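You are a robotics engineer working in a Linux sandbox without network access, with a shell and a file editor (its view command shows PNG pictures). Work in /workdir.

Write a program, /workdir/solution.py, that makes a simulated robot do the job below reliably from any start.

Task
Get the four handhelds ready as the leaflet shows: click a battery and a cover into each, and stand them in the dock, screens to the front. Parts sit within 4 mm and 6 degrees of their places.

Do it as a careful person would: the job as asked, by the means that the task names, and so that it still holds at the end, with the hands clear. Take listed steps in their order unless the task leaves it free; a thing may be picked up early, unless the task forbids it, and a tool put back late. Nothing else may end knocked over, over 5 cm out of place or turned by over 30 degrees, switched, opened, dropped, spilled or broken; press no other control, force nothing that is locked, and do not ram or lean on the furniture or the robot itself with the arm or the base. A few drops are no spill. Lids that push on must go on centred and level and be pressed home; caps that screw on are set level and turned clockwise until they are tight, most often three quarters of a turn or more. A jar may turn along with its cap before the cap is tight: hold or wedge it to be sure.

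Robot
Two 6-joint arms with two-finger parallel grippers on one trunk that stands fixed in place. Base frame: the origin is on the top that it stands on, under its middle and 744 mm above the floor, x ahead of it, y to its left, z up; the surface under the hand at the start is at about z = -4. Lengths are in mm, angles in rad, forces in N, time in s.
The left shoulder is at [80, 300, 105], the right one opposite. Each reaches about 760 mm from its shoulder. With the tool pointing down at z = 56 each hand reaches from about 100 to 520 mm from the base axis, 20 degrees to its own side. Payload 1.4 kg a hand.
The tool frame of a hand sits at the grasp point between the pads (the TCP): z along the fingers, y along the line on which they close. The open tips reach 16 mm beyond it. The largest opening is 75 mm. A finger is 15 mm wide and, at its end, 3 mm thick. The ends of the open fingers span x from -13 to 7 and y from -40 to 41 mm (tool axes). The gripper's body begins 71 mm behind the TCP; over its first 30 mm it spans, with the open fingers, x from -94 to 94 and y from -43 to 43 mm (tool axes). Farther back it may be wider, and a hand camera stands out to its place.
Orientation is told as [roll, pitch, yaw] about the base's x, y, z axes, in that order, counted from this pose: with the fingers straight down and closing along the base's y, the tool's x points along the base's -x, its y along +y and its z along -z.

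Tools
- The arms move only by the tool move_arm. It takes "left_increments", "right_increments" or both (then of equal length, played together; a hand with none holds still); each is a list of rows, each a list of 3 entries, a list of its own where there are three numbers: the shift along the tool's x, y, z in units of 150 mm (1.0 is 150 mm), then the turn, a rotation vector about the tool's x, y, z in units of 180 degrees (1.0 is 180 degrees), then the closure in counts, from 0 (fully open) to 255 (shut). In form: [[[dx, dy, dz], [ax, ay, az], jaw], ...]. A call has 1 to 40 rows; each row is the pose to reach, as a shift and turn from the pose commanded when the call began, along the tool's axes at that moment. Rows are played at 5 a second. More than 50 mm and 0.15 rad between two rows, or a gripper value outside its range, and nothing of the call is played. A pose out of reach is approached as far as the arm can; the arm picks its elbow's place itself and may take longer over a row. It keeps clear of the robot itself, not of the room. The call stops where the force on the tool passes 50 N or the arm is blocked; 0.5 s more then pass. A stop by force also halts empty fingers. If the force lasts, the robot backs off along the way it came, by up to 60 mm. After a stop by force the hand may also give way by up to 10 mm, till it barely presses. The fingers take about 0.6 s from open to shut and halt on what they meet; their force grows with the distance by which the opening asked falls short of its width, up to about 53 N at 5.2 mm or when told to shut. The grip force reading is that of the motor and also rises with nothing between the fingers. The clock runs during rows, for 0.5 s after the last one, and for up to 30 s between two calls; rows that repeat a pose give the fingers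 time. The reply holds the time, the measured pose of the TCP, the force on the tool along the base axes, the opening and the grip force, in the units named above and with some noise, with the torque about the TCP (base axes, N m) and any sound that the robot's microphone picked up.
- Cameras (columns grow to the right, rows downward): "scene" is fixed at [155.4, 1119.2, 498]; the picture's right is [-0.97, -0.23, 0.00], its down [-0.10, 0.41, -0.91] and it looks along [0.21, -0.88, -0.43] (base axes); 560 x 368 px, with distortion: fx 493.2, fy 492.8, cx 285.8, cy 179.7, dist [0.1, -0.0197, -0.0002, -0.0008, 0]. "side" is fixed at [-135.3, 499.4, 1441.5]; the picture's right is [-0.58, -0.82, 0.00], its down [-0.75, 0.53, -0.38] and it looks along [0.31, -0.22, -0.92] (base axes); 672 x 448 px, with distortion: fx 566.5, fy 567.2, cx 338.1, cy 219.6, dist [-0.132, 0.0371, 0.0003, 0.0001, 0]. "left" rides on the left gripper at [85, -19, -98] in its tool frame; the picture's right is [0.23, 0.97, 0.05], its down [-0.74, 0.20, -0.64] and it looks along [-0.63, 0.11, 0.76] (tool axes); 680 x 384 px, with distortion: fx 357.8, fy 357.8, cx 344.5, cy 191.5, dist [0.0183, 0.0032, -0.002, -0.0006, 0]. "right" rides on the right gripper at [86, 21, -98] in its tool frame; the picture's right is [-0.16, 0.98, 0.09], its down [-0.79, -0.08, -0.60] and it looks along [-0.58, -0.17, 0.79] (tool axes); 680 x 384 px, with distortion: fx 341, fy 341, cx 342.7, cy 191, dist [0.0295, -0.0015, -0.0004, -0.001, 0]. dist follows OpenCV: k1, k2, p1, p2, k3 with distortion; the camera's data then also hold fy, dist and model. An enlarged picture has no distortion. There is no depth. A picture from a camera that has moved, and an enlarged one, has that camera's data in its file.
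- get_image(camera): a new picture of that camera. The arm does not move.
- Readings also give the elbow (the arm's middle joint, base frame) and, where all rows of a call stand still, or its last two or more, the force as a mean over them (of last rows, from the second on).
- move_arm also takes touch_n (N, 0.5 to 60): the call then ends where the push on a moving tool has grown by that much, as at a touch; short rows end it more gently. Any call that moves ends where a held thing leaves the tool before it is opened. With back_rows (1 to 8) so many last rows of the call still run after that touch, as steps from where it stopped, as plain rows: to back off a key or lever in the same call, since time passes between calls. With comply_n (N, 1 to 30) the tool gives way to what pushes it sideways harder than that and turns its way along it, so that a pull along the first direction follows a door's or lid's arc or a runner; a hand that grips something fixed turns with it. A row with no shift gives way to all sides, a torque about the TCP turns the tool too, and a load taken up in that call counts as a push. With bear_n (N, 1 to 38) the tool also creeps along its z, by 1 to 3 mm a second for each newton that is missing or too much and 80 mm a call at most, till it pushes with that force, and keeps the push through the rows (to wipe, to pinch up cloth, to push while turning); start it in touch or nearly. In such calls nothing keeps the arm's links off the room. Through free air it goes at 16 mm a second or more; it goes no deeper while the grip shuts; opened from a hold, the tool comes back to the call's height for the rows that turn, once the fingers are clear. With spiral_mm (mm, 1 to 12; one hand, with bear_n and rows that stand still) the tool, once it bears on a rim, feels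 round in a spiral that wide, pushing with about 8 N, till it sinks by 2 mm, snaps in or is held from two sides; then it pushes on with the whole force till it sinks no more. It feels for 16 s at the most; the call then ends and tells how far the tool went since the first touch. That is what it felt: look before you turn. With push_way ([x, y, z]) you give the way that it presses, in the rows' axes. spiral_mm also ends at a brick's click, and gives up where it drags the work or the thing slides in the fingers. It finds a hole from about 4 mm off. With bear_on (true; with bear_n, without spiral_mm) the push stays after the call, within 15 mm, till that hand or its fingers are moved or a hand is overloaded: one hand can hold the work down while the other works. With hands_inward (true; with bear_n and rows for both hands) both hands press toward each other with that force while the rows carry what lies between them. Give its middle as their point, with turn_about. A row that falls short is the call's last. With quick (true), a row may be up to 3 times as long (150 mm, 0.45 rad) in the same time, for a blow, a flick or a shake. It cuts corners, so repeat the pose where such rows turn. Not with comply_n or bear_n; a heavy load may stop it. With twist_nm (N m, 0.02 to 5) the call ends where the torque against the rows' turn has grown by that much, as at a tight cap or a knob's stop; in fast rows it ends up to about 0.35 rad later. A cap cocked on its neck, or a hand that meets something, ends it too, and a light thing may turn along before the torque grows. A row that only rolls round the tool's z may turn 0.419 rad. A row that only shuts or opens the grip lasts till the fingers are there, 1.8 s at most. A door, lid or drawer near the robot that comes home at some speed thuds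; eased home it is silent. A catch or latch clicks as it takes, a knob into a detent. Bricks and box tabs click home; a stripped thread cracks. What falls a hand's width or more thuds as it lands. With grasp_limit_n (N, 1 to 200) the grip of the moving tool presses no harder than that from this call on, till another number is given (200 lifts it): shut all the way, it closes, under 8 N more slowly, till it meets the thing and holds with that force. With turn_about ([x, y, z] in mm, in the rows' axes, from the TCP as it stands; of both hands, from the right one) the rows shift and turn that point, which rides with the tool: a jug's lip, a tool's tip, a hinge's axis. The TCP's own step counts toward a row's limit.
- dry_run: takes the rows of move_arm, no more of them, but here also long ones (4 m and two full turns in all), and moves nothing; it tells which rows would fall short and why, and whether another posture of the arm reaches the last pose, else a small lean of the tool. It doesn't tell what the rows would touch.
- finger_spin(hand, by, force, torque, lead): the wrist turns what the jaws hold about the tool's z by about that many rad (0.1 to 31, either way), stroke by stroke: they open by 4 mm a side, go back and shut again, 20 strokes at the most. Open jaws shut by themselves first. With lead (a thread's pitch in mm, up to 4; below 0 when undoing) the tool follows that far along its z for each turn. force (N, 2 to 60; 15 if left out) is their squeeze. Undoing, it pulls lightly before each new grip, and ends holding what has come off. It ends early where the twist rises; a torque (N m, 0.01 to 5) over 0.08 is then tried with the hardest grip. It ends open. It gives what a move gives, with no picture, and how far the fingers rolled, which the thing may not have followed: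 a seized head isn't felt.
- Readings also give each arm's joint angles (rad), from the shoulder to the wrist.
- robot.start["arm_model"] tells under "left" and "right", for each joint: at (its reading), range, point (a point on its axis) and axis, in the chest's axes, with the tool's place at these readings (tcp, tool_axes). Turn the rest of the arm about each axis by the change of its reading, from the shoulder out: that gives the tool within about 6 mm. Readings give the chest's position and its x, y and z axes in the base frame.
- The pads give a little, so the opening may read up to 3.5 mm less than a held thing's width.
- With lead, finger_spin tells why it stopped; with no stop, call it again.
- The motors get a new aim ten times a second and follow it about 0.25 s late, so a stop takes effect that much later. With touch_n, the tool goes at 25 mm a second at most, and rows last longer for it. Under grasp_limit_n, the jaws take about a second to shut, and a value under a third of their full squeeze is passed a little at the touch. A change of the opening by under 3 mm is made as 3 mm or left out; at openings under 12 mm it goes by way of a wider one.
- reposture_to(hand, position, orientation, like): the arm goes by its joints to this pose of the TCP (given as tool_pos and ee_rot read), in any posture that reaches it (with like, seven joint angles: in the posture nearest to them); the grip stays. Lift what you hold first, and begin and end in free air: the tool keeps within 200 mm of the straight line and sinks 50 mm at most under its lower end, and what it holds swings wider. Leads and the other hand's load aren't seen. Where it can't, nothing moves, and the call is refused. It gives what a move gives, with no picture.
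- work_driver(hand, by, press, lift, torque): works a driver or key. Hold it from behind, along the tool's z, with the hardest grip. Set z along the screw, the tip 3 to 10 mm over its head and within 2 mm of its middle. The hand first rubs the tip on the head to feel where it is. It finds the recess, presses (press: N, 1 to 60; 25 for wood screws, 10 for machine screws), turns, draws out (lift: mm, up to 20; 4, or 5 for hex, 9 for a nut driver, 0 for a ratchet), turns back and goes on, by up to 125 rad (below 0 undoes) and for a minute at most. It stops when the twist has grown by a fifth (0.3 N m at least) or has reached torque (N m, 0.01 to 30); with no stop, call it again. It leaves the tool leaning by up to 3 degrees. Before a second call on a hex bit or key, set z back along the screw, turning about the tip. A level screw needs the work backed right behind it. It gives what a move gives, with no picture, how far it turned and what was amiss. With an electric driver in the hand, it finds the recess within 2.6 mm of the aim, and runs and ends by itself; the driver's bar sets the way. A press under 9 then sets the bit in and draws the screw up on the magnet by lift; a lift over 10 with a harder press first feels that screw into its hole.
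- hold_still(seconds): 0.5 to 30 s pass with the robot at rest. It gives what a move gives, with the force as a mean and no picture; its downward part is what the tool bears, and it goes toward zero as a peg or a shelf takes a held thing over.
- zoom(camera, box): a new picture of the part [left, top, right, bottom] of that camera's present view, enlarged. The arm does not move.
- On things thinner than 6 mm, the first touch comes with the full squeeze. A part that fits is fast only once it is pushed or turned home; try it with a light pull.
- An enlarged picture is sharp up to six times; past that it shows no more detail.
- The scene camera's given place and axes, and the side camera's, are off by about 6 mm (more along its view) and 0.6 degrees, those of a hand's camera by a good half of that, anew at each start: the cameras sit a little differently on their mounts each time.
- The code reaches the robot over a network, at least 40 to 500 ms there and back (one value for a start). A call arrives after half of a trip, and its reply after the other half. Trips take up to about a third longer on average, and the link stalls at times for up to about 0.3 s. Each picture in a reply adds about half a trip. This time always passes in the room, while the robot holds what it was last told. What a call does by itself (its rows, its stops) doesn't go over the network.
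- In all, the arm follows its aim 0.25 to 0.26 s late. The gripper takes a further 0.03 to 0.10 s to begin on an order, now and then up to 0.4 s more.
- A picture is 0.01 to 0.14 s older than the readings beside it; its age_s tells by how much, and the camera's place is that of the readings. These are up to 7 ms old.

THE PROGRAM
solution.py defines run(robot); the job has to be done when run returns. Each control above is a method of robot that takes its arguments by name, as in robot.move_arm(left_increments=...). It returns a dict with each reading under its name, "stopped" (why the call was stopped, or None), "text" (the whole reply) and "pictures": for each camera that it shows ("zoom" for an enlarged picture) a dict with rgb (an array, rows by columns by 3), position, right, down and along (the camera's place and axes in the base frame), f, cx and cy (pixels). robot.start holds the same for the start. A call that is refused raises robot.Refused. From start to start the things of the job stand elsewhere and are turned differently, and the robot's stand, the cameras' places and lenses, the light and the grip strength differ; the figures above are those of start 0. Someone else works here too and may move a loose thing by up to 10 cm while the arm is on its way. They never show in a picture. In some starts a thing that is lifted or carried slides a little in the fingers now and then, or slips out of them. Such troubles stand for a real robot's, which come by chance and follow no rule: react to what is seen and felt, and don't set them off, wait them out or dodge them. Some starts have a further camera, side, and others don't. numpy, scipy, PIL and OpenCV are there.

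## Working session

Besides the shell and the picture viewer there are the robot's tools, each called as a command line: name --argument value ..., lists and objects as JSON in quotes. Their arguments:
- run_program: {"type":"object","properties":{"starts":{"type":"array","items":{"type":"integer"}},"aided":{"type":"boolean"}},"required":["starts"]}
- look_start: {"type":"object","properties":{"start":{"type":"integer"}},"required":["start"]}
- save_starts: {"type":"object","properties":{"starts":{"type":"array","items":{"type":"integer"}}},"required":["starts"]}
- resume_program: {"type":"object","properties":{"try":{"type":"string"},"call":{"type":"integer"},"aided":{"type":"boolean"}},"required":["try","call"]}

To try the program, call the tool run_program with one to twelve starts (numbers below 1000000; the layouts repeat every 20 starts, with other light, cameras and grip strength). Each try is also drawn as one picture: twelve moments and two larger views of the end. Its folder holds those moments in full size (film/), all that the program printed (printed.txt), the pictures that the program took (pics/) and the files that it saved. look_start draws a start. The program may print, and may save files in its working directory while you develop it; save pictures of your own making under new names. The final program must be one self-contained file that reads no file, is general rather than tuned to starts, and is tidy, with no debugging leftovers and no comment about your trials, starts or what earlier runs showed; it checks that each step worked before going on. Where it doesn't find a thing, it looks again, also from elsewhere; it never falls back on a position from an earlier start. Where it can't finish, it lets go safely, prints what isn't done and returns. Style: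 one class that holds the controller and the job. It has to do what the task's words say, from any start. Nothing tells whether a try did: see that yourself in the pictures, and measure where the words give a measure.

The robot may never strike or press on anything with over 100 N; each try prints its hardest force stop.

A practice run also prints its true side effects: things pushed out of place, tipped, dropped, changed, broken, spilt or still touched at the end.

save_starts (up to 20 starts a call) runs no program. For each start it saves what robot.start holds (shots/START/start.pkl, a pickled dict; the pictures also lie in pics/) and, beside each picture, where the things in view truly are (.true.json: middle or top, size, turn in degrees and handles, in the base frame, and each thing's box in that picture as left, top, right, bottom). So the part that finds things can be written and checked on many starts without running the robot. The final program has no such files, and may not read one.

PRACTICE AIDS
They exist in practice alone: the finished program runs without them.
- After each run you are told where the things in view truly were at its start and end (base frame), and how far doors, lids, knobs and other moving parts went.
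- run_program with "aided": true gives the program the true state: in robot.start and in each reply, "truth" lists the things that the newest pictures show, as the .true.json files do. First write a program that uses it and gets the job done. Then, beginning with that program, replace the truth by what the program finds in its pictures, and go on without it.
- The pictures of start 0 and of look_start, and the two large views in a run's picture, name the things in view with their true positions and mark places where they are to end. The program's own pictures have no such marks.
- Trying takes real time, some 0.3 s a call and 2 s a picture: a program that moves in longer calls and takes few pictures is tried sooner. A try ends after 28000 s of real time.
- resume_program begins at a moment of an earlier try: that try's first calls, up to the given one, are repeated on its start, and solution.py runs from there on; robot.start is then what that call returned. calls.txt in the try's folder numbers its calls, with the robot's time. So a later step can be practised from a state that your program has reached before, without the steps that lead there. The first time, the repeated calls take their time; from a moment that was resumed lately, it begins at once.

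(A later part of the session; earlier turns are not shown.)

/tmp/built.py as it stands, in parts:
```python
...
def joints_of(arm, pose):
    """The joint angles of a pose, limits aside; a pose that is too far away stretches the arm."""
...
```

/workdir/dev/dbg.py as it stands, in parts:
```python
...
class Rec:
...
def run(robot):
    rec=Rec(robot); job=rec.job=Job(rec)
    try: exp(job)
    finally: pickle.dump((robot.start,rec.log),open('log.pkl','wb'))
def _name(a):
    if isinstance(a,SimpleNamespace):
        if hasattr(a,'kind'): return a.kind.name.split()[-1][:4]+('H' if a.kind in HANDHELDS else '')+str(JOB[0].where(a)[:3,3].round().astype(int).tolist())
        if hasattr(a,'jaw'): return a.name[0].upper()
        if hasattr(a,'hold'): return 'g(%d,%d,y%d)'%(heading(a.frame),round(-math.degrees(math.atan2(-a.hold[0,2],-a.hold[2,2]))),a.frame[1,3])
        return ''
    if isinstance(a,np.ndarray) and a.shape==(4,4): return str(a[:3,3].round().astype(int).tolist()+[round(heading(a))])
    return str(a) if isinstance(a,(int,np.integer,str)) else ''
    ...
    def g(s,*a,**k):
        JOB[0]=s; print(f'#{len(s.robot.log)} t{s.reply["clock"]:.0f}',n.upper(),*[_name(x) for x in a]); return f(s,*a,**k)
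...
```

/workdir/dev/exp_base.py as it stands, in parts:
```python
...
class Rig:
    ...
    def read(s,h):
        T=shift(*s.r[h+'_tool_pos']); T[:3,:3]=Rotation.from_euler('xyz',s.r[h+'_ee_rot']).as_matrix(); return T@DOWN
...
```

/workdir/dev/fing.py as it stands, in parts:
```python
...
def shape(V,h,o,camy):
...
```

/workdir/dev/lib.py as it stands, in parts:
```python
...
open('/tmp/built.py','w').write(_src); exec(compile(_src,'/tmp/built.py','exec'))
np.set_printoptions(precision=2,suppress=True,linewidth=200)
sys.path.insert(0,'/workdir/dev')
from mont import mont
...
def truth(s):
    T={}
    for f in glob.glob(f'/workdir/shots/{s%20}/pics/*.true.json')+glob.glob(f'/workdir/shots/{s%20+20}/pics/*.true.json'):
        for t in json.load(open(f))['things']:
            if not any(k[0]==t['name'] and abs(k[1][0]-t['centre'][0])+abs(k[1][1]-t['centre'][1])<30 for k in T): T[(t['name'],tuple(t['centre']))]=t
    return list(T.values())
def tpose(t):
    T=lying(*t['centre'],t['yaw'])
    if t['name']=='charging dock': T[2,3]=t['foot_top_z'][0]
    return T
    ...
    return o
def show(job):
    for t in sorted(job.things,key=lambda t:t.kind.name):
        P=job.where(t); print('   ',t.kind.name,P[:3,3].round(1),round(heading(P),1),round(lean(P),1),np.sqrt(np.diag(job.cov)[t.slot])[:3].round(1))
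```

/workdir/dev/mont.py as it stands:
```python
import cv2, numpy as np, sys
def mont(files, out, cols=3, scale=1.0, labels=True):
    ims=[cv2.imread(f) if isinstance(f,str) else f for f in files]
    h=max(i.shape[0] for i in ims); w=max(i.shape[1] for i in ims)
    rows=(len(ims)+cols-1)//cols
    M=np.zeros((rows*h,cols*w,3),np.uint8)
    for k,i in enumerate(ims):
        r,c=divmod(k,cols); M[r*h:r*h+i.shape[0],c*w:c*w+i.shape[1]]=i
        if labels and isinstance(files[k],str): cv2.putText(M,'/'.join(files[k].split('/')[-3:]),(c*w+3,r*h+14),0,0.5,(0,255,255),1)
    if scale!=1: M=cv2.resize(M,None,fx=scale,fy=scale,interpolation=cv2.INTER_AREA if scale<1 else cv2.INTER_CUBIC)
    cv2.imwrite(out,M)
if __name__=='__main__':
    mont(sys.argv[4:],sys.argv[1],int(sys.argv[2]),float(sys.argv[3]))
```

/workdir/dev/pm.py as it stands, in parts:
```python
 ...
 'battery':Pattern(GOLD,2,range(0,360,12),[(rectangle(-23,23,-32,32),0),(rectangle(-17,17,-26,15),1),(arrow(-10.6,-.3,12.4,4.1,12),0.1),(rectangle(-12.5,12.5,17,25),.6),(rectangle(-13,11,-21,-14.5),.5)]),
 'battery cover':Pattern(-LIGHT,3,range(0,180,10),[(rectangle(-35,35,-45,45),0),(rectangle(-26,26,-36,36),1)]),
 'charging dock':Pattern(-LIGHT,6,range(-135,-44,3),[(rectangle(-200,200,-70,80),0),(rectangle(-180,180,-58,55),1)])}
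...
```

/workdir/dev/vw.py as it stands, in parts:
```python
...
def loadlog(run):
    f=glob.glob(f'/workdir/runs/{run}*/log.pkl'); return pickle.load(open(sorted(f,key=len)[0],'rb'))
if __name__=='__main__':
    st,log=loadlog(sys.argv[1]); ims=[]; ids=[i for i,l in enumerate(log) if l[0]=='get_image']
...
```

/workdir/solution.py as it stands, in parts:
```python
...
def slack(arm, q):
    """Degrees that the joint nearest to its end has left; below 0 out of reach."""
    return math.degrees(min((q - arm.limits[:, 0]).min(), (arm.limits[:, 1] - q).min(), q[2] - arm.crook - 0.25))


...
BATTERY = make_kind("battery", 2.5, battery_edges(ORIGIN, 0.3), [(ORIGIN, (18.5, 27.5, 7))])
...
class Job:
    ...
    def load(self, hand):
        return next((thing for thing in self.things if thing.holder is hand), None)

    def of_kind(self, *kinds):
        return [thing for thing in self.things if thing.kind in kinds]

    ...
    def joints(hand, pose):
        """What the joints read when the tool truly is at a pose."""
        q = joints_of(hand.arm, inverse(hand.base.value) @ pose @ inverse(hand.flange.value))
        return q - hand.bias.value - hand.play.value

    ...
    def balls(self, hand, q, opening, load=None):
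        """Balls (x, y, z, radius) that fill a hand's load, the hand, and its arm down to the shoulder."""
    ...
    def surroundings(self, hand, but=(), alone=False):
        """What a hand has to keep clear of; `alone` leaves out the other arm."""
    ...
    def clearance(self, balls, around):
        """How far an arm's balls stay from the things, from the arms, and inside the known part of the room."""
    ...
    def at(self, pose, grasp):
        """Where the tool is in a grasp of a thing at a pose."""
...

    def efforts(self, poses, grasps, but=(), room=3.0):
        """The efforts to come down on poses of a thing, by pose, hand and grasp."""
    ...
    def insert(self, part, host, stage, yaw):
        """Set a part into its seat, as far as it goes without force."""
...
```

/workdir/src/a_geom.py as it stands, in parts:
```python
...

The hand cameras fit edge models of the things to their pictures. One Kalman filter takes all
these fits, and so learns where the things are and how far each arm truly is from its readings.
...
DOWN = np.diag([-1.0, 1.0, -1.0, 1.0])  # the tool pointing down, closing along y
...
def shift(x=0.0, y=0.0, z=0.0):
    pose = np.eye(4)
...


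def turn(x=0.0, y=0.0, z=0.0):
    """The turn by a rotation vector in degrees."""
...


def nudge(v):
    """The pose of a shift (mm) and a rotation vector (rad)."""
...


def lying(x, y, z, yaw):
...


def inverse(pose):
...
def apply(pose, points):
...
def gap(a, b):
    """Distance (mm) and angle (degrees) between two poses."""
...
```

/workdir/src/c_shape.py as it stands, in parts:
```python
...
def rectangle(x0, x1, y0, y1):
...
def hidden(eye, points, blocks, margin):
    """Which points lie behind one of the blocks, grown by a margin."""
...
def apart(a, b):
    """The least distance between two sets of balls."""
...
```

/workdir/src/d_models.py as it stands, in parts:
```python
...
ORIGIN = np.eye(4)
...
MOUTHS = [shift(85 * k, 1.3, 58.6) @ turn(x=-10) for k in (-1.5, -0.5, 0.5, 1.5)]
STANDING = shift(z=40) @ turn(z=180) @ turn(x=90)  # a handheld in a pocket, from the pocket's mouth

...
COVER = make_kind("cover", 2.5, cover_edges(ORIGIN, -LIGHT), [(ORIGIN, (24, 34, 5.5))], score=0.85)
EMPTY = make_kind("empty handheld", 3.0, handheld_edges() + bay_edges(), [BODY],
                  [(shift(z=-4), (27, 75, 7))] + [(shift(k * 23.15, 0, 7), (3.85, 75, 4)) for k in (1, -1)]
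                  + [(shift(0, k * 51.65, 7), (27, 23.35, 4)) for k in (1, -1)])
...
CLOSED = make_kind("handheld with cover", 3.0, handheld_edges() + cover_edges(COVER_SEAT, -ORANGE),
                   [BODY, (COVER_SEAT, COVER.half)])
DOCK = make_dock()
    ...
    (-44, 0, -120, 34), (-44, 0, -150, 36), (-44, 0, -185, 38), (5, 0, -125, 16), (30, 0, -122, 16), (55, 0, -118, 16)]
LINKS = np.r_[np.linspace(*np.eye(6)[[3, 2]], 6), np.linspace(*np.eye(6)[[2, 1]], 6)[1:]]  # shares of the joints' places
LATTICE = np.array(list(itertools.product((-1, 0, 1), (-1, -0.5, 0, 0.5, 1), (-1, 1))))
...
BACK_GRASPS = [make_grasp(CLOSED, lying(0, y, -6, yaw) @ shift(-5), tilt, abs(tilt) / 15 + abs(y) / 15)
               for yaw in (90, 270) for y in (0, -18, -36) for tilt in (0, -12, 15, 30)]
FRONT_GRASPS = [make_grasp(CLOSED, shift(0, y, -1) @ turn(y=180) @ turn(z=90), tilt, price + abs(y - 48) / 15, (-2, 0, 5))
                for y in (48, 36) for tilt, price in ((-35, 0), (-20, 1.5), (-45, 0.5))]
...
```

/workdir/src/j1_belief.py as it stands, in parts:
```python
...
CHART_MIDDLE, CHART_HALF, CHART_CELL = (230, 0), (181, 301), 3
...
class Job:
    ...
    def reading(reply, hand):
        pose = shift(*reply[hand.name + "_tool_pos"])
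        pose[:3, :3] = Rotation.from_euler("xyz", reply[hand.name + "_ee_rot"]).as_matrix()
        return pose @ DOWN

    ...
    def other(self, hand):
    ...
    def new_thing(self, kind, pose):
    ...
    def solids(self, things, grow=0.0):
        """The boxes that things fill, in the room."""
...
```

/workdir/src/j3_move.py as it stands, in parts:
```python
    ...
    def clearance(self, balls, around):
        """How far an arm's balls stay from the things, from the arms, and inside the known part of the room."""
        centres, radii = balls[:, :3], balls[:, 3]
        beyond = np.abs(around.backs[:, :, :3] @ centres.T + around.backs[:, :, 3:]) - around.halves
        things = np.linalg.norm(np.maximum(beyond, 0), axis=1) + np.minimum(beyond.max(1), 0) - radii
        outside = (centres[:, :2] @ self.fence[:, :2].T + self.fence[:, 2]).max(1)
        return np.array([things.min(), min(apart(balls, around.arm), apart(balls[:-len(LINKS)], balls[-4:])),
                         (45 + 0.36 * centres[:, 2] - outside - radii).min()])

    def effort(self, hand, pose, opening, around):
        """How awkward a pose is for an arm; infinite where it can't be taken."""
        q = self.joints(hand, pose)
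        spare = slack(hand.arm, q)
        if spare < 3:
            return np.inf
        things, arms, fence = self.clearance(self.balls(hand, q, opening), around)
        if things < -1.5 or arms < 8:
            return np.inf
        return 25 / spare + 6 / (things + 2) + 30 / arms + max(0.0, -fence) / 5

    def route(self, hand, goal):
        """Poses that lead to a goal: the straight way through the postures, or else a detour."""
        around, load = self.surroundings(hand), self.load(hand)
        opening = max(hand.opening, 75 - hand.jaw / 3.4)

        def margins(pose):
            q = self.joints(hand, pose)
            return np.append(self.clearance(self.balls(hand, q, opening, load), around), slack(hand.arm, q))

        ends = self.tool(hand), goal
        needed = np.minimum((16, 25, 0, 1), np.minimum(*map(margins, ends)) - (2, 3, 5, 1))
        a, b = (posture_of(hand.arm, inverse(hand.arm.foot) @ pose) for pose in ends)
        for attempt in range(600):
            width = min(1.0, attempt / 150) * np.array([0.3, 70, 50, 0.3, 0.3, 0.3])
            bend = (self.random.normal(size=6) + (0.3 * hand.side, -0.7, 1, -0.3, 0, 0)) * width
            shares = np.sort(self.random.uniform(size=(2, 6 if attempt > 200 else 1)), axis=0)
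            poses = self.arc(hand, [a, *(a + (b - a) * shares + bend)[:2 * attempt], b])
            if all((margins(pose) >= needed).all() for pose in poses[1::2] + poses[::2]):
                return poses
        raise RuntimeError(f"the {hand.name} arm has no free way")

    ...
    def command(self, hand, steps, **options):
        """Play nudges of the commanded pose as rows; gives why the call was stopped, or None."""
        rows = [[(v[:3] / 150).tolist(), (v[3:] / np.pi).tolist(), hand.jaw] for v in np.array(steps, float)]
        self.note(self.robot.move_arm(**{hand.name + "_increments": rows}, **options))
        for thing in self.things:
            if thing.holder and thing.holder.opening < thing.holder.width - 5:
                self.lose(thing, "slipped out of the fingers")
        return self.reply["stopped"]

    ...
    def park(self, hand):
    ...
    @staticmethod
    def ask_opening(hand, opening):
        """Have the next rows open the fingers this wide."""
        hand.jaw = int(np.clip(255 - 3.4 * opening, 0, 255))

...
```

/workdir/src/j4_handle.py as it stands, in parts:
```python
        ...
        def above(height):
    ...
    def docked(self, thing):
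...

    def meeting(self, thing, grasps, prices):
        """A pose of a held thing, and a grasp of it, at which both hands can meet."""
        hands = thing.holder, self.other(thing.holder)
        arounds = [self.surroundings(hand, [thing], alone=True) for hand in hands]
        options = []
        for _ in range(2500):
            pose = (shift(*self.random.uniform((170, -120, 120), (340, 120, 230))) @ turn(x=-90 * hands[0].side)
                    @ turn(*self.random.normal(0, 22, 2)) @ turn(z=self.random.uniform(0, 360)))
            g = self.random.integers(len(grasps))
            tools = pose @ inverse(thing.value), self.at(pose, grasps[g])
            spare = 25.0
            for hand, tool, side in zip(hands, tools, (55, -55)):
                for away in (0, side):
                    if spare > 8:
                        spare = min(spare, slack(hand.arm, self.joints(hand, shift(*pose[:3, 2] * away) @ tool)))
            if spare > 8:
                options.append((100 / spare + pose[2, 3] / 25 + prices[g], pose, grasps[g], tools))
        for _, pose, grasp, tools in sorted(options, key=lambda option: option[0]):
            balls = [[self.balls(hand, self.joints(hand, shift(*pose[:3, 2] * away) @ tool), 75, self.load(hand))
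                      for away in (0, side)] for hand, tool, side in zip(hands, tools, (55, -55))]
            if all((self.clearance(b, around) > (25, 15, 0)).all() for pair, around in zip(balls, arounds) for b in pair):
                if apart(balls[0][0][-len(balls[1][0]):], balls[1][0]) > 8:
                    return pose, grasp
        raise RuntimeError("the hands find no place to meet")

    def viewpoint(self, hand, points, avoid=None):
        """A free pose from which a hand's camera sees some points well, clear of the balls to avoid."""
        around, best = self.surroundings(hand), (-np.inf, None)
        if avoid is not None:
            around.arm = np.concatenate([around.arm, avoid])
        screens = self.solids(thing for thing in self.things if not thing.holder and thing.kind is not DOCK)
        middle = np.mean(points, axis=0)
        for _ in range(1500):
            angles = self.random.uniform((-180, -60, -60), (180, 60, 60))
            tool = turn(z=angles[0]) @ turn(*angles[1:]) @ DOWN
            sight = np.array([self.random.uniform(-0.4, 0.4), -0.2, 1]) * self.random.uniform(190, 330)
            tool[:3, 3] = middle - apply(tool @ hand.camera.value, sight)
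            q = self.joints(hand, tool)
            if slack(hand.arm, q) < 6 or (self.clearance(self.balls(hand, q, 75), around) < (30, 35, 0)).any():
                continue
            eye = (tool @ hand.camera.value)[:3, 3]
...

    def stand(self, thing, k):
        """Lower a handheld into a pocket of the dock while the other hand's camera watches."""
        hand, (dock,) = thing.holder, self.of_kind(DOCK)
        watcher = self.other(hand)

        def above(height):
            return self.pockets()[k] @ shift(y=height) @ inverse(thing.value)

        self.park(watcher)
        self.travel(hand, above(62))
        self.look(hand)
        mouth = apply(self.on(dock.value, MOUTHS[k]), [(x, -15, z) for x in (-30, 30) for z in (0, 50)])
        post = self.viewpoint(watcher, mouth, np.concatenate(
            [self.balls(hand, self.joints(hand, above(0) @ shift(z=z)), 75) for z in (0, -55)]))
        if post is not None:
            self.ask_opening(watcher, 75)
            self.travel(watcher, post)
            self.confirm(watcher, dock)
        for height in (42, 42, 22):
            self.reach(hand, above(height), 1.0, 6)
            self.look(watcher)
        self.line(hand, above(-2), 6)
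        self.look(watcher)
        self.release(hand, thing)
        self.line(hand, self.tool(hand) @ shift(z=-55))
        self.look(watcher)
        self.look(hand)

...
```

```bash
cd /workdir/dev; export OMP_NUM_THREADS=1 OPENBLAS_NUM_THREADS=1; cat > rp.py <<'E'
# replay a logged run with the run's own solution.py (or current src with cur=True), up to call n
import pickle,glob,sys,io,contextlib
sys.path.insert(0,'/workdir/dev')
class Stop(BaseException): pass
def replay(run,n=10**9,cur=False,quiet=True):
    d=sorted(glob.glob(f'/workdir/runs/{run}*'),key=len)[0]; st,log=pickle.load(open(d+'/log.pkl','rb'))
    path='/workdir/solution.py' if cur else d+'/solution.py'; G={}; exec(compile(open(path).read(),path,'exec'),G)
    class R:
        start=st; k=0
        class Refused(Exception): pass
        def __getattr__(s,name):
            def call(**kw):
                if s.k>=min(n,len(log)): raise Stop
                l=log[s.k]; s.k+=1
                if l[0]!=name or set(l[1])!=set(kw): print('DIVERGED at',s.k); raise Stop
                return l[2]
            return call
    rec=G['Rec'](R()); job=rec.job=G['Job'](rec)
    try:
        with contextlib.redirect_stdout(io.StringIO()) if quiet else contextlib.nullcontext(): G['exp'](job)
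    except Stop: pass
    except Exception as e: print('EXC',repr(e))
    G['job']=G['s']=job; G['log']=log; G['start_']=st
    src=open('/workdir/dev/lib.py').read(); exec('import pickle,json,glob,sys,time\n'+src[src.index('np.set_print'):src.index('def show')],G)
    return G
E
python - <<'E'
from rp import *
globals().update(replay('009'))
b=s.of_kind(BATTERY); print(s.efforts([t.value for t in b],BATTERY.grasps).round())
h=s.hands[0]; T=s.at(b[0].value,BATTERY.grasps[12]); q=s.joints(h,T); print(np.degrees(q),slack(h.arm,q)); B=s.balls(h,q,45); print(s.clearance(B,s.surroundings(h,alone=True))); print(B[-14:])
E
```

```text
EXC RuntimeError('neither hand reaches')
[[[inf inf inf inf inf inf inf inf inf inf inf inf inf inf inf inf]
  [inf inf inf inf inf inf inf inf inf inf inf inf inf inf inf inf]]

 [[inf inf inf inf inf inf inf inf inf inf inf inf inf inf inf inf]
  [inf inf inf inf inf inf inf inf inf inf inf inf inf inf inf inf]]

 [[inf inf inf inf inf inf inf inf inf inf inf inf inf inf inf inf]
  [inf inf inf inf inf inf inf inf inf inf inf inf inf inf inf inf]]

 [[inf inf inf inf inf inf inf inf inf inf inf inf inf inf inf inf]
  [inf inf inf inf inf inf inf inf inf inf inf inf inf inf inf inf]]]
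[ -1.45  12.54 116.61  51.52  91.43   0.5 ] 36.47693684404353
[-73.95  71.81  60.16]
[[264.03 294.21 138.58  16.  ]
 [228.96 278.41 125.94  32.  ]
 [426.3  305.89 184.58  39.  ]
 [362.74 304.2  258.48  39.  ]
 [316.79 303.05 279.26  39.  ]
 [270.83 301.9  300.05  39.  ]
 [224.88 300.76 320.84  39.  ]
 [178.92 299.61 341.62  39.  ]
 [132.97 298.47 362.41  39.  ]
 [122.38 298.38 310.68  39.  ]
 [111.8  298.29 258.94  39.  ]
 [101.22 298.19 207.21  39.  ]
 [ 90.63 298.1  155.48  39.  ]
 [ 80.05 298.01 103.74  39.  ]]
```

```bash
cd /workdir; sed -i 's/np.linspace(\*np.eye(6)\[\[2, 1\]\], 6)\[1:\]/np.linspace(*np.eye(6)[[2, 1]], 6)[1:4]/' src/d_models.py; sed -i 's/balls\[-4:\]/balls[-3:]/' src/j3_move.py; cd dev; export OMP_NUM_THREADS=1 OPENBLAS_NUM_THREADS=1; cat > sim.py <<'E'
# planner only: ideal arms, no pictures
from lib import *
exec(open('/workdir/dev/dbg.py').read())
import io,contextlib
EXTRA=json.load(open('/workdir/dev/leaf.json')) if os.path.exists('/workdir/dev/leaf.json') else {}
class Ideal:
    def __init__(s,n):
        s.start=start(n%40); s.log=[]; s.r={k:v for k,v in s.start.items() if k!='pictures'}; s.r['text']='heard: snap'; s.r['stopped']=None; s.least=999; s.T=truth(n)
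        s.leaf=([t for t in s.T if t['name']=='leaflet']+[EXTRA.get(str(n%20))])[0]
    def move_arm(s,**kw):
        s.log.append(0); s.r=dict(s.r)
        for h in s.job.hands:
            rows=kw.get(h.name+'_increments')
            if not rows: continue
            T0=Job.reading(s.r,h); prev=T0; assert len(rows)<=40
            for row in rows:
                T=T0@nudge(np.r_[np.array(row[0])*150,np.array(row[1])*np.pi]); g=gap(prev,T); assert g[0]<50 and g[1]<8.5,g; prev=T
                if s.leaf:
                    B=s.job.balls(h,joints_of(h.arm,inverse(h.arm.foot)@T),h.opening,s.job.load(h)); L=s.leaf; a,b,c=L['size']; P=np.abs(apply(inverse(lying(*L['centre'][:2],L['centre'][2]-c/2,L['yaw'])),B[:,:3]))
                    e=np.c_[P[:,0]-a/2,(P[:,1]*c+P[:,2]*b/2-b*c/2)/math.hypot(c,b/2),P[:,2]-c]; d=(np.linalg.norm(np.maximum(e,0),axis=1)+np.minimum(e.max(1),0)-B[:,3]).min()
                    if d<s.least: s.least=d; s.when=len(s.log)
            s.r[h.name+'_tool_pos']=T[:3,3]; s.r[h.name+'_ee_rot']=Rotation.from_matrix((T@DOWN)[:3,:3]).as_euler('xyz'); s.r['clock']+=len(rows)/5+.8
            s.r[h.name+'_opening']=75-row[2]/3.4 if row[2]<255 else h.want
        return s.r
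    def hold_still(s,**k): return s.r
class SJ(Job):
    def survey(s):
        T=s.robot.T; s.size.value[0]=[t['size'][0]/360 for t in T if 'dock' in t['name']][0]; rng=np.random.default_rng(s.n)
        for t in T:
            k={'handheld':EMPTY,'battery':BATTERY,'battery cover':COVER,'charging dock':DOCK}.get(t['name'])
            if k: s.things.append(s.new_thing(k,tpose(t)@turn(z=rng.uniform(0,360) if s.n>=20 and k is BATTERY else 180*rng.integers(2) if s.n>=20 and k is EMPTY else 0)))
            if k is EMPTY: s.floor.value[0]=t['foot_top_z'][0]
        for h in s.hands:
            h.bias.value=np.radians(rng.normal(0,1,6)*[0,.3,.3,2,1.5,2]); h.base.value=h.base.value@shift(np.degrees(h.bias.value[3])*3.9)@turn(y=-1)
        corners = [apply(frame, LATTICE * half)[:, :2] for frame, half in s.solids(s.things)]
        s.fence = ConvexHull(np.concatenate(corners + [rectangle(-100, 200, -420, 420)])).equations
        R=np.full((2*int(CHART_HALF[1]/3)+1,2*int(CHART_HALF[0]/3)+1),5,np.float32)
        for k in (EMPTY,BATTERY,COVER,DOCK):
            P=np.concatenate([apply(f,LATTICE*(h+14))[:,:2] for f,h in s.solids(s.of_kind(k))]); C=cv2.boxPoints(cv2.minAreaRect(((P-CHART_MIDDLE)/3+np.array(R.shape[::-1])//2).astype(np.float32))); cv2.fillConvexPoly(R,C.astype(np.int32),60)
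        s.roughness=R
        for h in s.hands: s.park(h)
    def look(s,h): return SimpleNamespace(found=list(s.things),missed=[],hand=h)
    def scan(s,*a,**k): pass
    def grip(s,h,t,g): h.want=g.width*s.scale; Job.grip(s,h,t,g)
    def release(s,h,t):
        Job.release(s,h,t)
def one(n,verbose=False):
    r=Ideal(n); job=r.job=SJ(r); job.n=n; out=io.StringIO(); t0=time.time(); res='ok'
    with contextlib.redirect_stdout(out):
        try: job.run()
        except Exception as e:
            import traceback; res=repr(e); traceback.print_exc(file=out)
    txt='\n'.join(l for l in out.getvalue().split('\n') if not l.startswith('   '))
    if verbose: print(txt)
    print(n,res,'docked',sum(map(job.docked,job.of_kind(CLOSED))),'calls',len(r.log),'t %.0f cpu %.0f'%(r.r['clock'],time.time()-t0),'relays',txt.count('LAY_DOWN L batt'),txt.count('LAY_DOWN R cove'),'other',txt.count('LAY_DOWN')-txt.count('LAY_DOWN L batt')-txt.count('LAY_DOWN R cove'),'overs',txt.count('HAND_OVER'),'setbacks',txt.count('etback'),'leaf %.0f'%r.least,getattr(r,'when',''),flush=True)
    return job
if __name__=='__main__':
    for n in sys.argv[1:]: one(int(n),len(sys.argv)==2)
E
python sim.py 3
```

```text
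#2 t5 PICK L batt[339, 380, 2] g(-90,0,y5)
#7 t13 INSERT batt[339, 380, 50] handH[271, 121, 6]  0
#12 t21 PRESS batt[271, 121, 19] handH[271, 121, 6] 
#16 t29 PICK L batt[321, 310, 2] g(-90,0,y5)
#21 t38 INSERT batt[321, 310, 50] handH[273, 28, 6]  0
#26 t47 PRESS batt[273, 28, 19] handH[273, 28, 6] 
#31 t59 PICK L batt[234, 321, 2] g(0,0,y0)
#37 t72 INSERT batt[234, 321, 50] handH[273, 197, 6]  0
#42 t84 PRESS batt[273, 197, 19] handH[273, 197, 6] 
#46 t90 PICK L batt[233, 393, 2] g(-90,0,y5)
#51 t100 INSERT batt[233, 393, 50] handH[266, -49, 6]  0
#56 t110 PRESS batt[266, -49, 19] handH[266, -49, 6] 
#61 t123 PICK R cove[365, -294, 1] g(90,0,y-5)
#66 t131 INSERT cove[365, -294, 49] battH[266, -49, 6]  1
#71 t139 PRESS cove[266, -49, 24] battH[266, -49, 6] 
#75 t145 PICK R cove[340, -215, 1] g(-90,0,y5)
#80 t152 INSERT cove[340, -215, 49] battH[273, 28, 6]  0
#85 t161 PRESS cove[273, 28, 24] battH[273, 28, 6] 
#89 t166 PICK R cove[251, -210, 1] g(-90,0,y5)
#94 t174 INSERT cove[251, -210, 49] battH[271, 121, 6]  1
#99 t186 PRESS cove[271, 121, 24] battH[271, 121, 6] 
#104 t202 PICK R cove[257, -299, 1] g(-90,0,y5)
#110 t214 LAY_DOWN R cove[257, -299, 49] [142, 0, -3, 180]
#115 t224 PICK L cove[142, 0, -4] g(90,0,y-5)
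#121 t238 INSERT cove[142, 0, 44] battH[273, 197, 6]  0
#126 t247 PRESS cove[273, 197, 24] battH[273, 197, 6] 
#130 t255 PICK R coveH[266, -49, 6] g(-90,0,y5)
#136 t269 HAND_OVER coveH[266, -49, 54]  
#144 t288 STAND coveH[283, -73, 142] 1
#150 t300 PICK R coveH[273, 28, 6] g(-90,0,y5)
#156 t314 HAND_OVER coveH[273, 28, 54]  
Traceback (most recent call last):
  File "/workdir/dev/sim.py", line 50, in one
  File "/tmp/built.py", line 1374, in run
  File "/tmp/built.py", line 1260, in dock_next
  File "<string>", line 38, in g
  File "/tmp/built.py", line 1266, in hand_over
  File "/tmp/built.py", line 1306, in meeting
RuntimeError: the hands find no place to meet

3 RuntimeError('the hands find no place to meet') docked 1 calls 156 t 314 cpu 3 relays 0 1 other 0 overs 2 setbacks 0 leaf 26 5
```

```bash
cd /workdir/dev; export OMP_NUM_THREADS=1 OPENBLAS_NUM_THREADS=1; cat > ho.py <<'E'
from sim import *
r=Ideal(3); s=r.job=SJ(r); s.n=3
with contextlib.redirect_stdout(io.StringIO()): s.survey()
for h in s.hands: h.bias.value*=0
for t in s.of_kind(EMPTY): t.kind=CLOSED
t=s.of_kind(CLOSED)[0]; A,B=s.hands; t.holder=A
ar=[s.surroundings(h,[t],alone=True) for h in s.hands]
for gi in (0,2,12,14):
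  gA=BACK_GRASPS[gi]; t.value=inverse(s.at(ORIGIN,gA)); print('A',_name(gA))
  for gB in FRONT_GRASPS[:3]:
    O=[]
    for _ in range(6000):
        v=np.r_[s.random.uniform((150,-150,110),(380,150,260)),s.random.normal(0,28,2),s.random.uniform(-180,180)]
        P=shift(*v[:3])@turn(x=-90)@turn(*v[3:5])@turn(z=v[5]); T=P@inverse(t.value),s.at(P,gB)
        sp=min(slack(h.arm,s.joints(h,shift(*P[:3,2]*a)@x)) for h,x,k in zip(s.hands,T,(55,-55)) for a in (0,k))
        if sp>8:
            bs=[s.balls(h,s.joints(h,x),75,s.load(h)) for h,x in zip(s.hands,T)]; c=np.minimum(*[s.clearance(b,a) for b,a in zip(bs,ar)])
            O.append(np.r_[sp,v,c,apart(bs[0][-len(bs[1]):],bs[1])])
    O=np.array(O); ok=O[(O[:,7]>25)&(O[:,8]>15)&(O[:,9]>0)]; print('  B',_name(gB),len(O),len(ok)); print(ok[np.argsort(-ok[:,0])[:3]].round())
E
python ho.py
```

```text
Traceback (most recent call last):
  File "/workdir/dev/ho.py", line 9, in <module>
    gA=BACK_GRASPS[gi]; t.value=inverse(s.at(ORIGIN,gA)); print('A',_name(gA))
                                                                    ^^^^^
NameError: name '_name' is not defined
```

```bash
cd /workdir/dev; export OMP_NUM_THREADS=1 OPENBLAS_NUM_THREADS=1; sed -i 's/^from sim import \*/from sim import *\nfrom sim import _name/' ho.py; python ho.py
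```

```text
A g(90,0,y-5)
  B g(90,-35,y48) 245 5
[[  22.  376.   -1.  156.   10.  -20.  158.   27.  187.  150.   16.]
 [  11.  335.   62.  240.   13.    0.  171.   26.  217.  203.   16.]
 [  10.  322.   32.  212.   12.    9. -178.   25.  198.  203.   16.]]
  B g(90,-20,y48) 157 4
[[  17.  343.   72.  152.   23.   -4. -175.   26.  203.  204.   15.]
 [  15.  291.  -64.  197.   -4.    9. -151.   25.  125.  202.   15.]
 [  13.  348.  -18.  190.    1.    0. -148.   25.  171.  159.   15.]]
  B g(90,-45,y48) 271 12
[[ 33. 352. -34. 172.   9. -12. 163.  25. 200. 192.  17.]
 [ 27. 380.  31. 216.  21.  -8. 165.  27. 223. 183.  17.]
 [ 23. 315. -21. 250.  17.  -1. 178.  26. 177. 204.  17.]]
A g(90,15,y-5)
  B g(90,-35,y48) 112 3
[[  14.  375.   80.  223.   28.  -11.  160.   26.  217.  171.   23.]
 [  13.  359.   66.  245.   39.   -8. -179.   27.  208.  206.   23.]
 [  11.  336.   11.  185.   24.   10. -156.   27.  194.  186.   23.]]
  B g(90,-20,y48) 32 2
[[   9.  360.   51.  183.   16.  -11.  177.   27.  186.  201.   24.]
 [   9.  284.   53.  166.   18.    9. -132.   25.  139.  191.   24.]]
  B g(90,-45,y48) 166 6
[[  18.  360.  -15.  160.   21.  -27.  155.   26.  177.  145.   23.]
 [  15.  315.   21.  163.   31.    8. -162.   27.  195.  207.   23.]
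 [  14.  328.  -33.  231.    3.  -13.  160.   25.  169.  203.   23.]]
A g(-90,0,y5)
  B g(90,-35,y48) 54 4
[[ 15. 365.  90. 201.  19.  -6. 162.  27. 202. 140.  30.]
 [ 10. 350.  75. 247.  32.  -3. 172.  26. 198. 191.  30.]
 [  9. 339.  58. 153.  12. -18. 109.  26. 129. 189.  30.]]
  B g(90,-20,y48) 31 3
[[ 15. 335. 131. 204.  17. -12. 119.  27. 132. 137.  32.]
 [ 13. 319.  67. 148.  12. -12. 126.  25. 144. 186.  32.]
 [ 10. 378.  80. 235.  19.  -2. 174.  26. 210. 140.  32.]]
  B g(90,-45,y48) 80 5
[[ 15. 372. 115. 171.   7. -40. 101.  25. 146. 153.  29.]
 [ 15. 307. 148. 135.  33.  -5. 160.  27. 157. 120.  29.]
 [ 12. 344.  70. 243.  27.  -4. 168.  26. 201. 194.  29.]]
A g(-90,15,y5)
  B g(90,-35,y48) 104 6
[[ 32. 368. 136. 176.  28. -12. 147.  26. 190. 161.  26.]
 [ 19. 362. 116. 233.   9.  -7. 138.  26. 197. 168.  26.]
 [ 16. 333. 115. 256.  10.  -1. 122.  25. 161. 182.  26.]]
  B g(90,-20,y48) 70 8
[[ 19. 325. 103. 205.  20.   2. 129.  26. 165. 178.  27.]
 [ 19. 347. 138. 144.   9.  -9. 144.  27. 162. 126.  27.]
 [ 18. 352.  81. 246.  18.  -4. 159.  25. 202. 200.  27.]]
  B g(90,-45,y48) 140 7
[[ 25. 345. 126. 151.  34.  -4. 145.  27. 186. 167.  26.]
 [ 18. 371.  61. 237.  10.   1. 152.  27. 215. 174.  26.]
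 [ 17. 374.  64. 155.  15. -13. 115.  26. 156. 152.  26.]]
```

```bash
cd /workdir; python - <<'E'
p='src/j3_move.py'; s=open(p).read()
s=s.replace("return np.array([things.min(),","return np.array([things[:, :-3].min(),")
s=s.replace("""    def route(self""","""    def descend(self, cost, middle, reach):
        \"\"\"The least cost and its place within a box, by ever narrower random draws around the best ones so far.\"\"\"
        def draw(centres, share):
            places = centres + share * self.random.uniform(np.negative(reach), reach, centres.shape)
            return [(cost(place), place) for place in np.clip(places, np.subtract(middle, reach), np.add(middle, reach))]

        best = draw(np.tile(middle, (350, 1)), 1.0)
        for share, count in ((0.5, 12), (0.35, 10), (0.25, 6), (0.2, 4), (0.15, 3), (0.1, 2), (0.05, 1)):
            best = sorted(best, key=lambda option: option[0])[:count]
            best += draw(np.tile([place for _, place in best], (60 // count, 1)), share)
        return min(best, key=lambda option: option[0])

    def route(self""")
open(p,'w').write(s)
p='src/j4_handle.py'; s=open(p).read()
a=s.index("    def meeting("); b=s.index("    def stand(")
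s=s[:a]+'''    def meeting(self, thing, grasps, prices):
        """A pose of a held thing, and a grasp of it, at which both hands can meet."""
        hands = thing.holder, self.other(thing.holder)
        arounds = [self.surroundings(hand, [thing], alone=True) for hand in hands]

        def posed(place):
            return shift(*place[:3]) @ turn(x=-90 * hands[0].side) @ turn(*place[3:5]) @ turn(z=place[5])

        def cost(place):
            pose, grasp = posed(place), int(place[6])
            tools = pose @ inverse(thing.value), self.at(pose, grasps[grasp])
            joints = [(h, self.joints(hands[h], shift(*pose[:3, 2] * away) @ tools[h]))
                      for h, away in ((0, 0), (1, 0), (0, 50), (1, -50))]
            spare = min(slack(hands[h].arm, q) for h, q in joints)
            if spare < 6:
                return 1000 - spare
            balls = [self.balls(hands[h], q, 75, self.load(hands[h])) for h, q in joints]
            room = np.min([self.clearance(some, arounds[h]) for some, (h, _) in zip(balls, joints)], axis=0)
            room = min(*(room - (20, 15, 0)), 5 * (apart(balls[0][-len(balls[1]):], balls[1]) - 7))
            return 500 - room if room < 0 else 200 / spare + 60 / (room + 10) + place[2] / 25 + prices[grasp]

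        half = len(grasps) / 2
        value, place = self.descend(cost, (290, 0, 190, 0, 0, 180, half), (120, 160, 90, 45, 45, 130, half - 0.01))
        if value > 400:
            raise RuntimeError("the hands find no place to meet")
        return posed(place), grasps[int(place[6])]

    def viewpoint(self, hand, points, avoid=()):
        """A free pose from which a hand's camera sees some points well, clear of the balls to avoid."""
        around, middle = self.surroundings(hand), np.mean(points, axis=0)
        around.arm = np.concatenate([around.arm, *avoid])
        screens = self.solids(thing for thing in self.of_kind(CLOSED) if self.docked(thing))

        def posed(place):
            tool = turn(*place[:2]) @ turn(z=place[2]) @ DOWN
            tool[:3, 3] = middle - apply(tool @ hand.camera.value, np.array([place[3], -0.22, 1]) * place[4])
            return tool

        def cost(place):
            tool = posed(place)
            q, eye = self.joints(hand, tool), (tool @ hand.camera.value)[:3, 3]
            spare = slack(hand.arm, q)
            if spare < 5:
                return 1000 - spare
            rays = np.linspace(eye, points, 12)[:-1].reshape(-1, 3)
            room = min(*(self.clearance(self.balls(hand, q, 75), around) - (25, 30, 0)),
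                       apart(np.c_[rays, np.zeros(len(rays))], around.arm) - 3)
            if room < 0:
                return 500 - room
            steep = (eye - middle)[2] / np.linalg.norm(eye - middle)
            return place[4] / 40 + 10 * abs(steep - 0.7) + 30 / spare + 5 * hidden(eye, points, screens, 2).sum()

        value, place = self.descend(cost, (0, 0, 0, 0, 310), (65, 65, 180, 0.45, 130))
        return posed(place) if value < 400 else None

'''+s[b:]
open(p,'w').write(s)
E
cd dev; export OMP_NUM_THREADS=1 OPENBLAS_NUM_THREADS=1; (python sim.py $(seq 0 9) > /tmp/a.txt & python sim.py $(seq 10 19) > /tmp/b.txt; wait); cat /tmp/a.txt /tmp/b.txt
```

```text
0 ValueError('all the input arrays must have same number of dimensions, but the array at index 0 has 2 dimension(s) and the array at index 1 has 1 dimension(s)') docked 0 calls 146 t 294 cpu 3 relays 0 1 other 0 overs 1 setbacks 0 leaf 999 
1 ValueError('all the input arrays must have same number of dimensions, but the array at index 0 has 2 dimension(s) and the array at index 1 has 1 dimension(s)') docked 0 calls 143 t 288 cpu 3 relays 0 1 other 0 overs 1 setbacks 0 leaf 999 
2 ValueError('all the input arrays must have same number of dimensions, but the array at index 0 has 2 dimension(s) and the array at index 1 has 1 dimension(s)') docked 0 calls 145 t 295 cpu 3 relays 0 1 other 0 overs 1 setbacks 0 leaf 999 
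3 ValueError('all the input arrays must have same number of dimensions, but the array at index 0 has 2 dimension(s) and the array at index 1 has 1 dimension(s)') docked 0 calls 145 t 292 cpu 3 relays 0 1 other 0 overs 1 setbacks 0 leaf 26 5
4 ValueError('all the input arrays must have same number of dimensions, but the array at index 0 has 2 dimension(s) and the array at index 1 has 1 dimension(s)') docked 0 calls 135 t 267 cpu 1 relays 0 0 other 0 overs 1 setbacks 0 leaf 97 49
5 ValueError('all the input arrays must have same number of dimensions, but the array at index 0 has 2 dimension(s) and the array at index 1 has 1 dimension(s)') docked 0 calls 145 t 285 cpu 3 relays 0 1 other 0 overs 1 setbacks 0 leaf 999 
6 ValueError('all the input arrays must have same number of dimensions, but the array at index 0 has 2 dimension(s) and the array at index 1 has 1 dimension(s)') docked 0 calls 136 t 273 cpu 2 relays 0 0 other 0 overs 1 setbacks 0 leaf 999 
7 ValueError('all the input arrays must have same number of dimensions, but the array at index 0 has 2 dimension(s) and the array at index 1 has 1 dimension(s)') docked 0 calls 135 t 268 cpu 1 relays 0 0 other 0 overs 1 setbacks 0 leaf 76 135
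8 ValueError('all the input arrays must have same number of dimensions, but the array at index 0 has 2 dimension(s) and the array at index 1 has 1 dimension(s)') docked 0 calls 145 t 297 cpu 3 relays 0 1 other 0 overs 1 setbacks 0 leaf 999 
9 ValueError('all the input arrays must have same number of dimensions, but the array at index 0 has 2 dimension(s) and the array at index 1 has 1 dimension(s)') docked 0 calls 144 t 290 cpu 2 relays 0 1 other 0 overs 1 setbacks 0 leaf 999 
10 ValueError('all the input arrays must have same number of dimensions, but the array at index 0 has 2 dimension(s) and the array at index 1 has 1 dimension(s)') docked 0 calls 145 t 297 cpu 3 relays 0 1 other 0 overs 1 setbacks 0 leaf 999 
11 ValueError('all the input arrays must have same number of dimensions, but the array at index 0 has 2 dimension(s) and the array at index 1 has 1 dimension(s)') docked 0 calls 134 t 275 cpu 1 relays 0 0 other 0 overs 1 setbacks 0 leaf 24 49
12 ValueError('all the input arrays must have same number of dimensions, but the array at index 0 has 2 dimension(s) and the array at index 1 has 1 dimension(s)') docked 0 calls 137 t 286 cpu 2 relays 0 0 other 0 overs 1 setbacks 0 leaf -17 38
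13 ValueError('all the input arrays must have same number of dimensions, but the array at index 0 has 2 dimension(s) and the array at index 1 has 1 dimension(s)') docked 0 calls 130 t 259 cpu 1 relays 0 0 other 0 overs 1 setbacks 0 leaf 999 
14 ValueError('all the input arrays must have same number of dimensions, but the array at index 0 has 2 dimension(s) and the array at index 1 has 1 dimension(s)') docked 0 calls 135 t 266 cpu 1 relays 0 0 other 0 overs 1 setbacks 0 leaf 68 5
15 ValueError('all the input arrays must have same number of dimensions, but the array at index 0 has 2 dimension(s) and the array at index 1 has 1 dimension(s)') docked 0 calls 145 t 300 cpu 3 relays 1 0 other 0 overs 1 setbacks 0 leaf 3 1
16 ValueError('all the input arrays must have same number of dimensions, but the array at index 0 has 2 dimension(s) and the array at index 1 has 1 dimension(s)') docked 0 calls 145 t 295 cpu 3 relays 0 1 other 0 overs 1 setbacks 0 leaf 999 
17 ValueError('all the input arrays must have same number of dimensions, but the array at index 0 has 2 dimension(s) and the array at index 1 has 1 dimension(s)') docked 0 calls 135 t 257 cpu 1 relays 0 0 other 0 overs 1 setbacks 0 leaf 32 1
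18 ValueError('all the input arrays must have same number of dimensions, but the array at index 0 has 2 dimension(s) and the array at index 1 has 1 dimension(s)') docked 0 calls 147 t 300 cpu 3 relays 0 1 other 0 overs 1 setbacks 0 leaf 999 
19 ValueError('all the input arrays must have same number of dimensions, but the array at index 0 has 2 dimension(s) and the array at index 1 has 1 dimension(s)') docked 0 calls 145 t 298 cpu 3 relays 0 1 other 0 overs 1 setbacks 0 leaf 1 52
```

```bash
cd /workdir; python - <<'E'
p='src/j4_handle.py'; s=open(p).read()
s=s.replace("""np.concatenate(
            [self.balls(hand, self.joints(hand, above(0) @ shift(z=z)), 75) for z in (0, -55)]))""","""
                              [self.balls(hand, self.joints(hand, above(0) @ shift(z=z)), 75) for z in (0, -55)])""")
open(p,'w').write(s)
p='src/j3_move.py'; s=open(p).read()
s=s.replace("max(0.0, -fence) / 5","max(0.0, -fence) / 1.5").replace("(45 + 0.36","(35 + 0.36")
open(p,'w').write(s)
E
cd dev; export OMP_NUM_THREADS=1 OPENBLAS_NUM_THREADS=1; cat > fe.py <<'E'
from sim import *
for n in range(20):
    r=Ideal(n); s=r.job=SJ(r); s.n=n; L=r.leaf
    if not L: continue
    with contextlib.redirect_stdout(io.StringIO()): s.survey()
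    a,b,c=L['size']; P=apply(lying(*L['centre'][:2],L['centre'][2]-c/2,L['yaw']),[(x*a/2,y*b/2,c*(1-abs(y))) for x in np.linspace(-1,1,21) for y in np.linspace(-1,1,21)])
    d=(P[:,:2]@s.fence[:,:2].T+s.fence[:,2]).max(1)-.36*P[:,2]; print(n,d.min().round(),P[d.argmin()].round(),'start',round(r.least))
E
python fe.py; (python sim.py $(seq 0 9) > /tmp/a.txt & python sim.py $(seq 10 19) > /tmp/b.txt; wait); cat /tmp/a.txt /tmp/b.txt | cut -c1-200
```

```text
3 -41.0 [548. 259. 262.] start 52
4 39.0 [633. 213. 256.] start 125
7 -13.0 [574. 166. 263.] start 77
11 -8.0 [610. 228. 258.] start 105
12 -72.0 [511. 251. 265.] start 15
14 -19.0 [586. 210. 273.] start 93
15 -22.0 [494. 301. 253.] start 3
17 -51.0 [530. 259. 272.] start 32
19 -52.0 [529. 227. 256.] start 46
0 ok docked 4 calls 217 t 459 cpu 5 relays 0 1 other 0 overs 4 setbacks 0 leaf 999 
1 RuntimeError('the hands find no place to meet') docked 1 calls 163 t 332 cpu 3 relays 0 1 other 0 overs 3 setbacks 0 leaf 999 
2 ok docked 4 calls 216 t 463 cpu 5 relays 0 1 other 0 overs 4 setbacks 0 leaf 999 
3 ok docked 4 calls 216 t 462 cpu 5 relays 0 1 other 0 overs 4 setbacks 0 leaf 26 5
4 ok docked 4 calls 206 t 437 cpu 4 relays 0 0 other 0 overs 4 setbacks 0 leaf 94 128
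5 ok docked 4 calls 216 t 461 cpu 5 relays 0 1 other 0 overs 4 setbacks 0 leaf 999 
6 ok docked 4 calls 205 t 434 cpu 4 relays 0 0 other 0 overs 4 setbacks 0 leaf 999 
7 ok docked 4 calls 206 t 435 cpu 4 relays 0 0 other 0 overs 4 setbacks 0 leaf 63 156
8 ok docked 4 calls 218 t 471 cpu 5 relays 0 1 other 0 overs 4 setbacks 0 leaf 999 
9 ok docked 4 calls 215 t 459 cpu 5 relays 0 1 other 0 overs 4 setbacks 0 leaf 999 
10 ok docked 4 calls 216 t 468 cpu 4 relays 0 1 other 0 overs 4 setbacks 0 leaf 999 
11 ok docked 4 calls 205 t 441 cpu 4 relays 0 0 other 0 overs 4 setbacks 0 leaf 24 49
12 ok docked 4 calls 208 t 456 cpu 4 relays 0 0 other 0 overs 4 setbacks 0 leaf -17 38
13 ok docked 4 calls 201 t 429 cpu 4 relays 0 0 other 0 overs 4 setbacks 0 leaf 999 
14 ok docked 4 calls 206 t 435 cpu 4 relays 0 0 other 0 overs 4 setbacks 0 leaf 64 139
15 ok docked 4 calls 206 t 449 cpu 4 relays 0 0 other 0 overs 4 setbacks 0 leaf 3 1
16 ok docked 4 calls 216 t 456 cpu 5 relays 0 1 other 0 overs 4 setbacks 0 leaf 999 
17 ok docked 4 calls 206 t 427 cpu 4 relays 0 0 other 0 overs 4 setbacks 0 leaf 9 199
18 ok docked 4 calls 218 t 475 cpu 6 relays 0 1 other 0 overs 4 setbacks 0 leaf 999 
19 ok docked 4 calls 216 t 464 cpu 5 relays 0 1 other 0 overs 4 setbacks 0 leaf 7 167
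```

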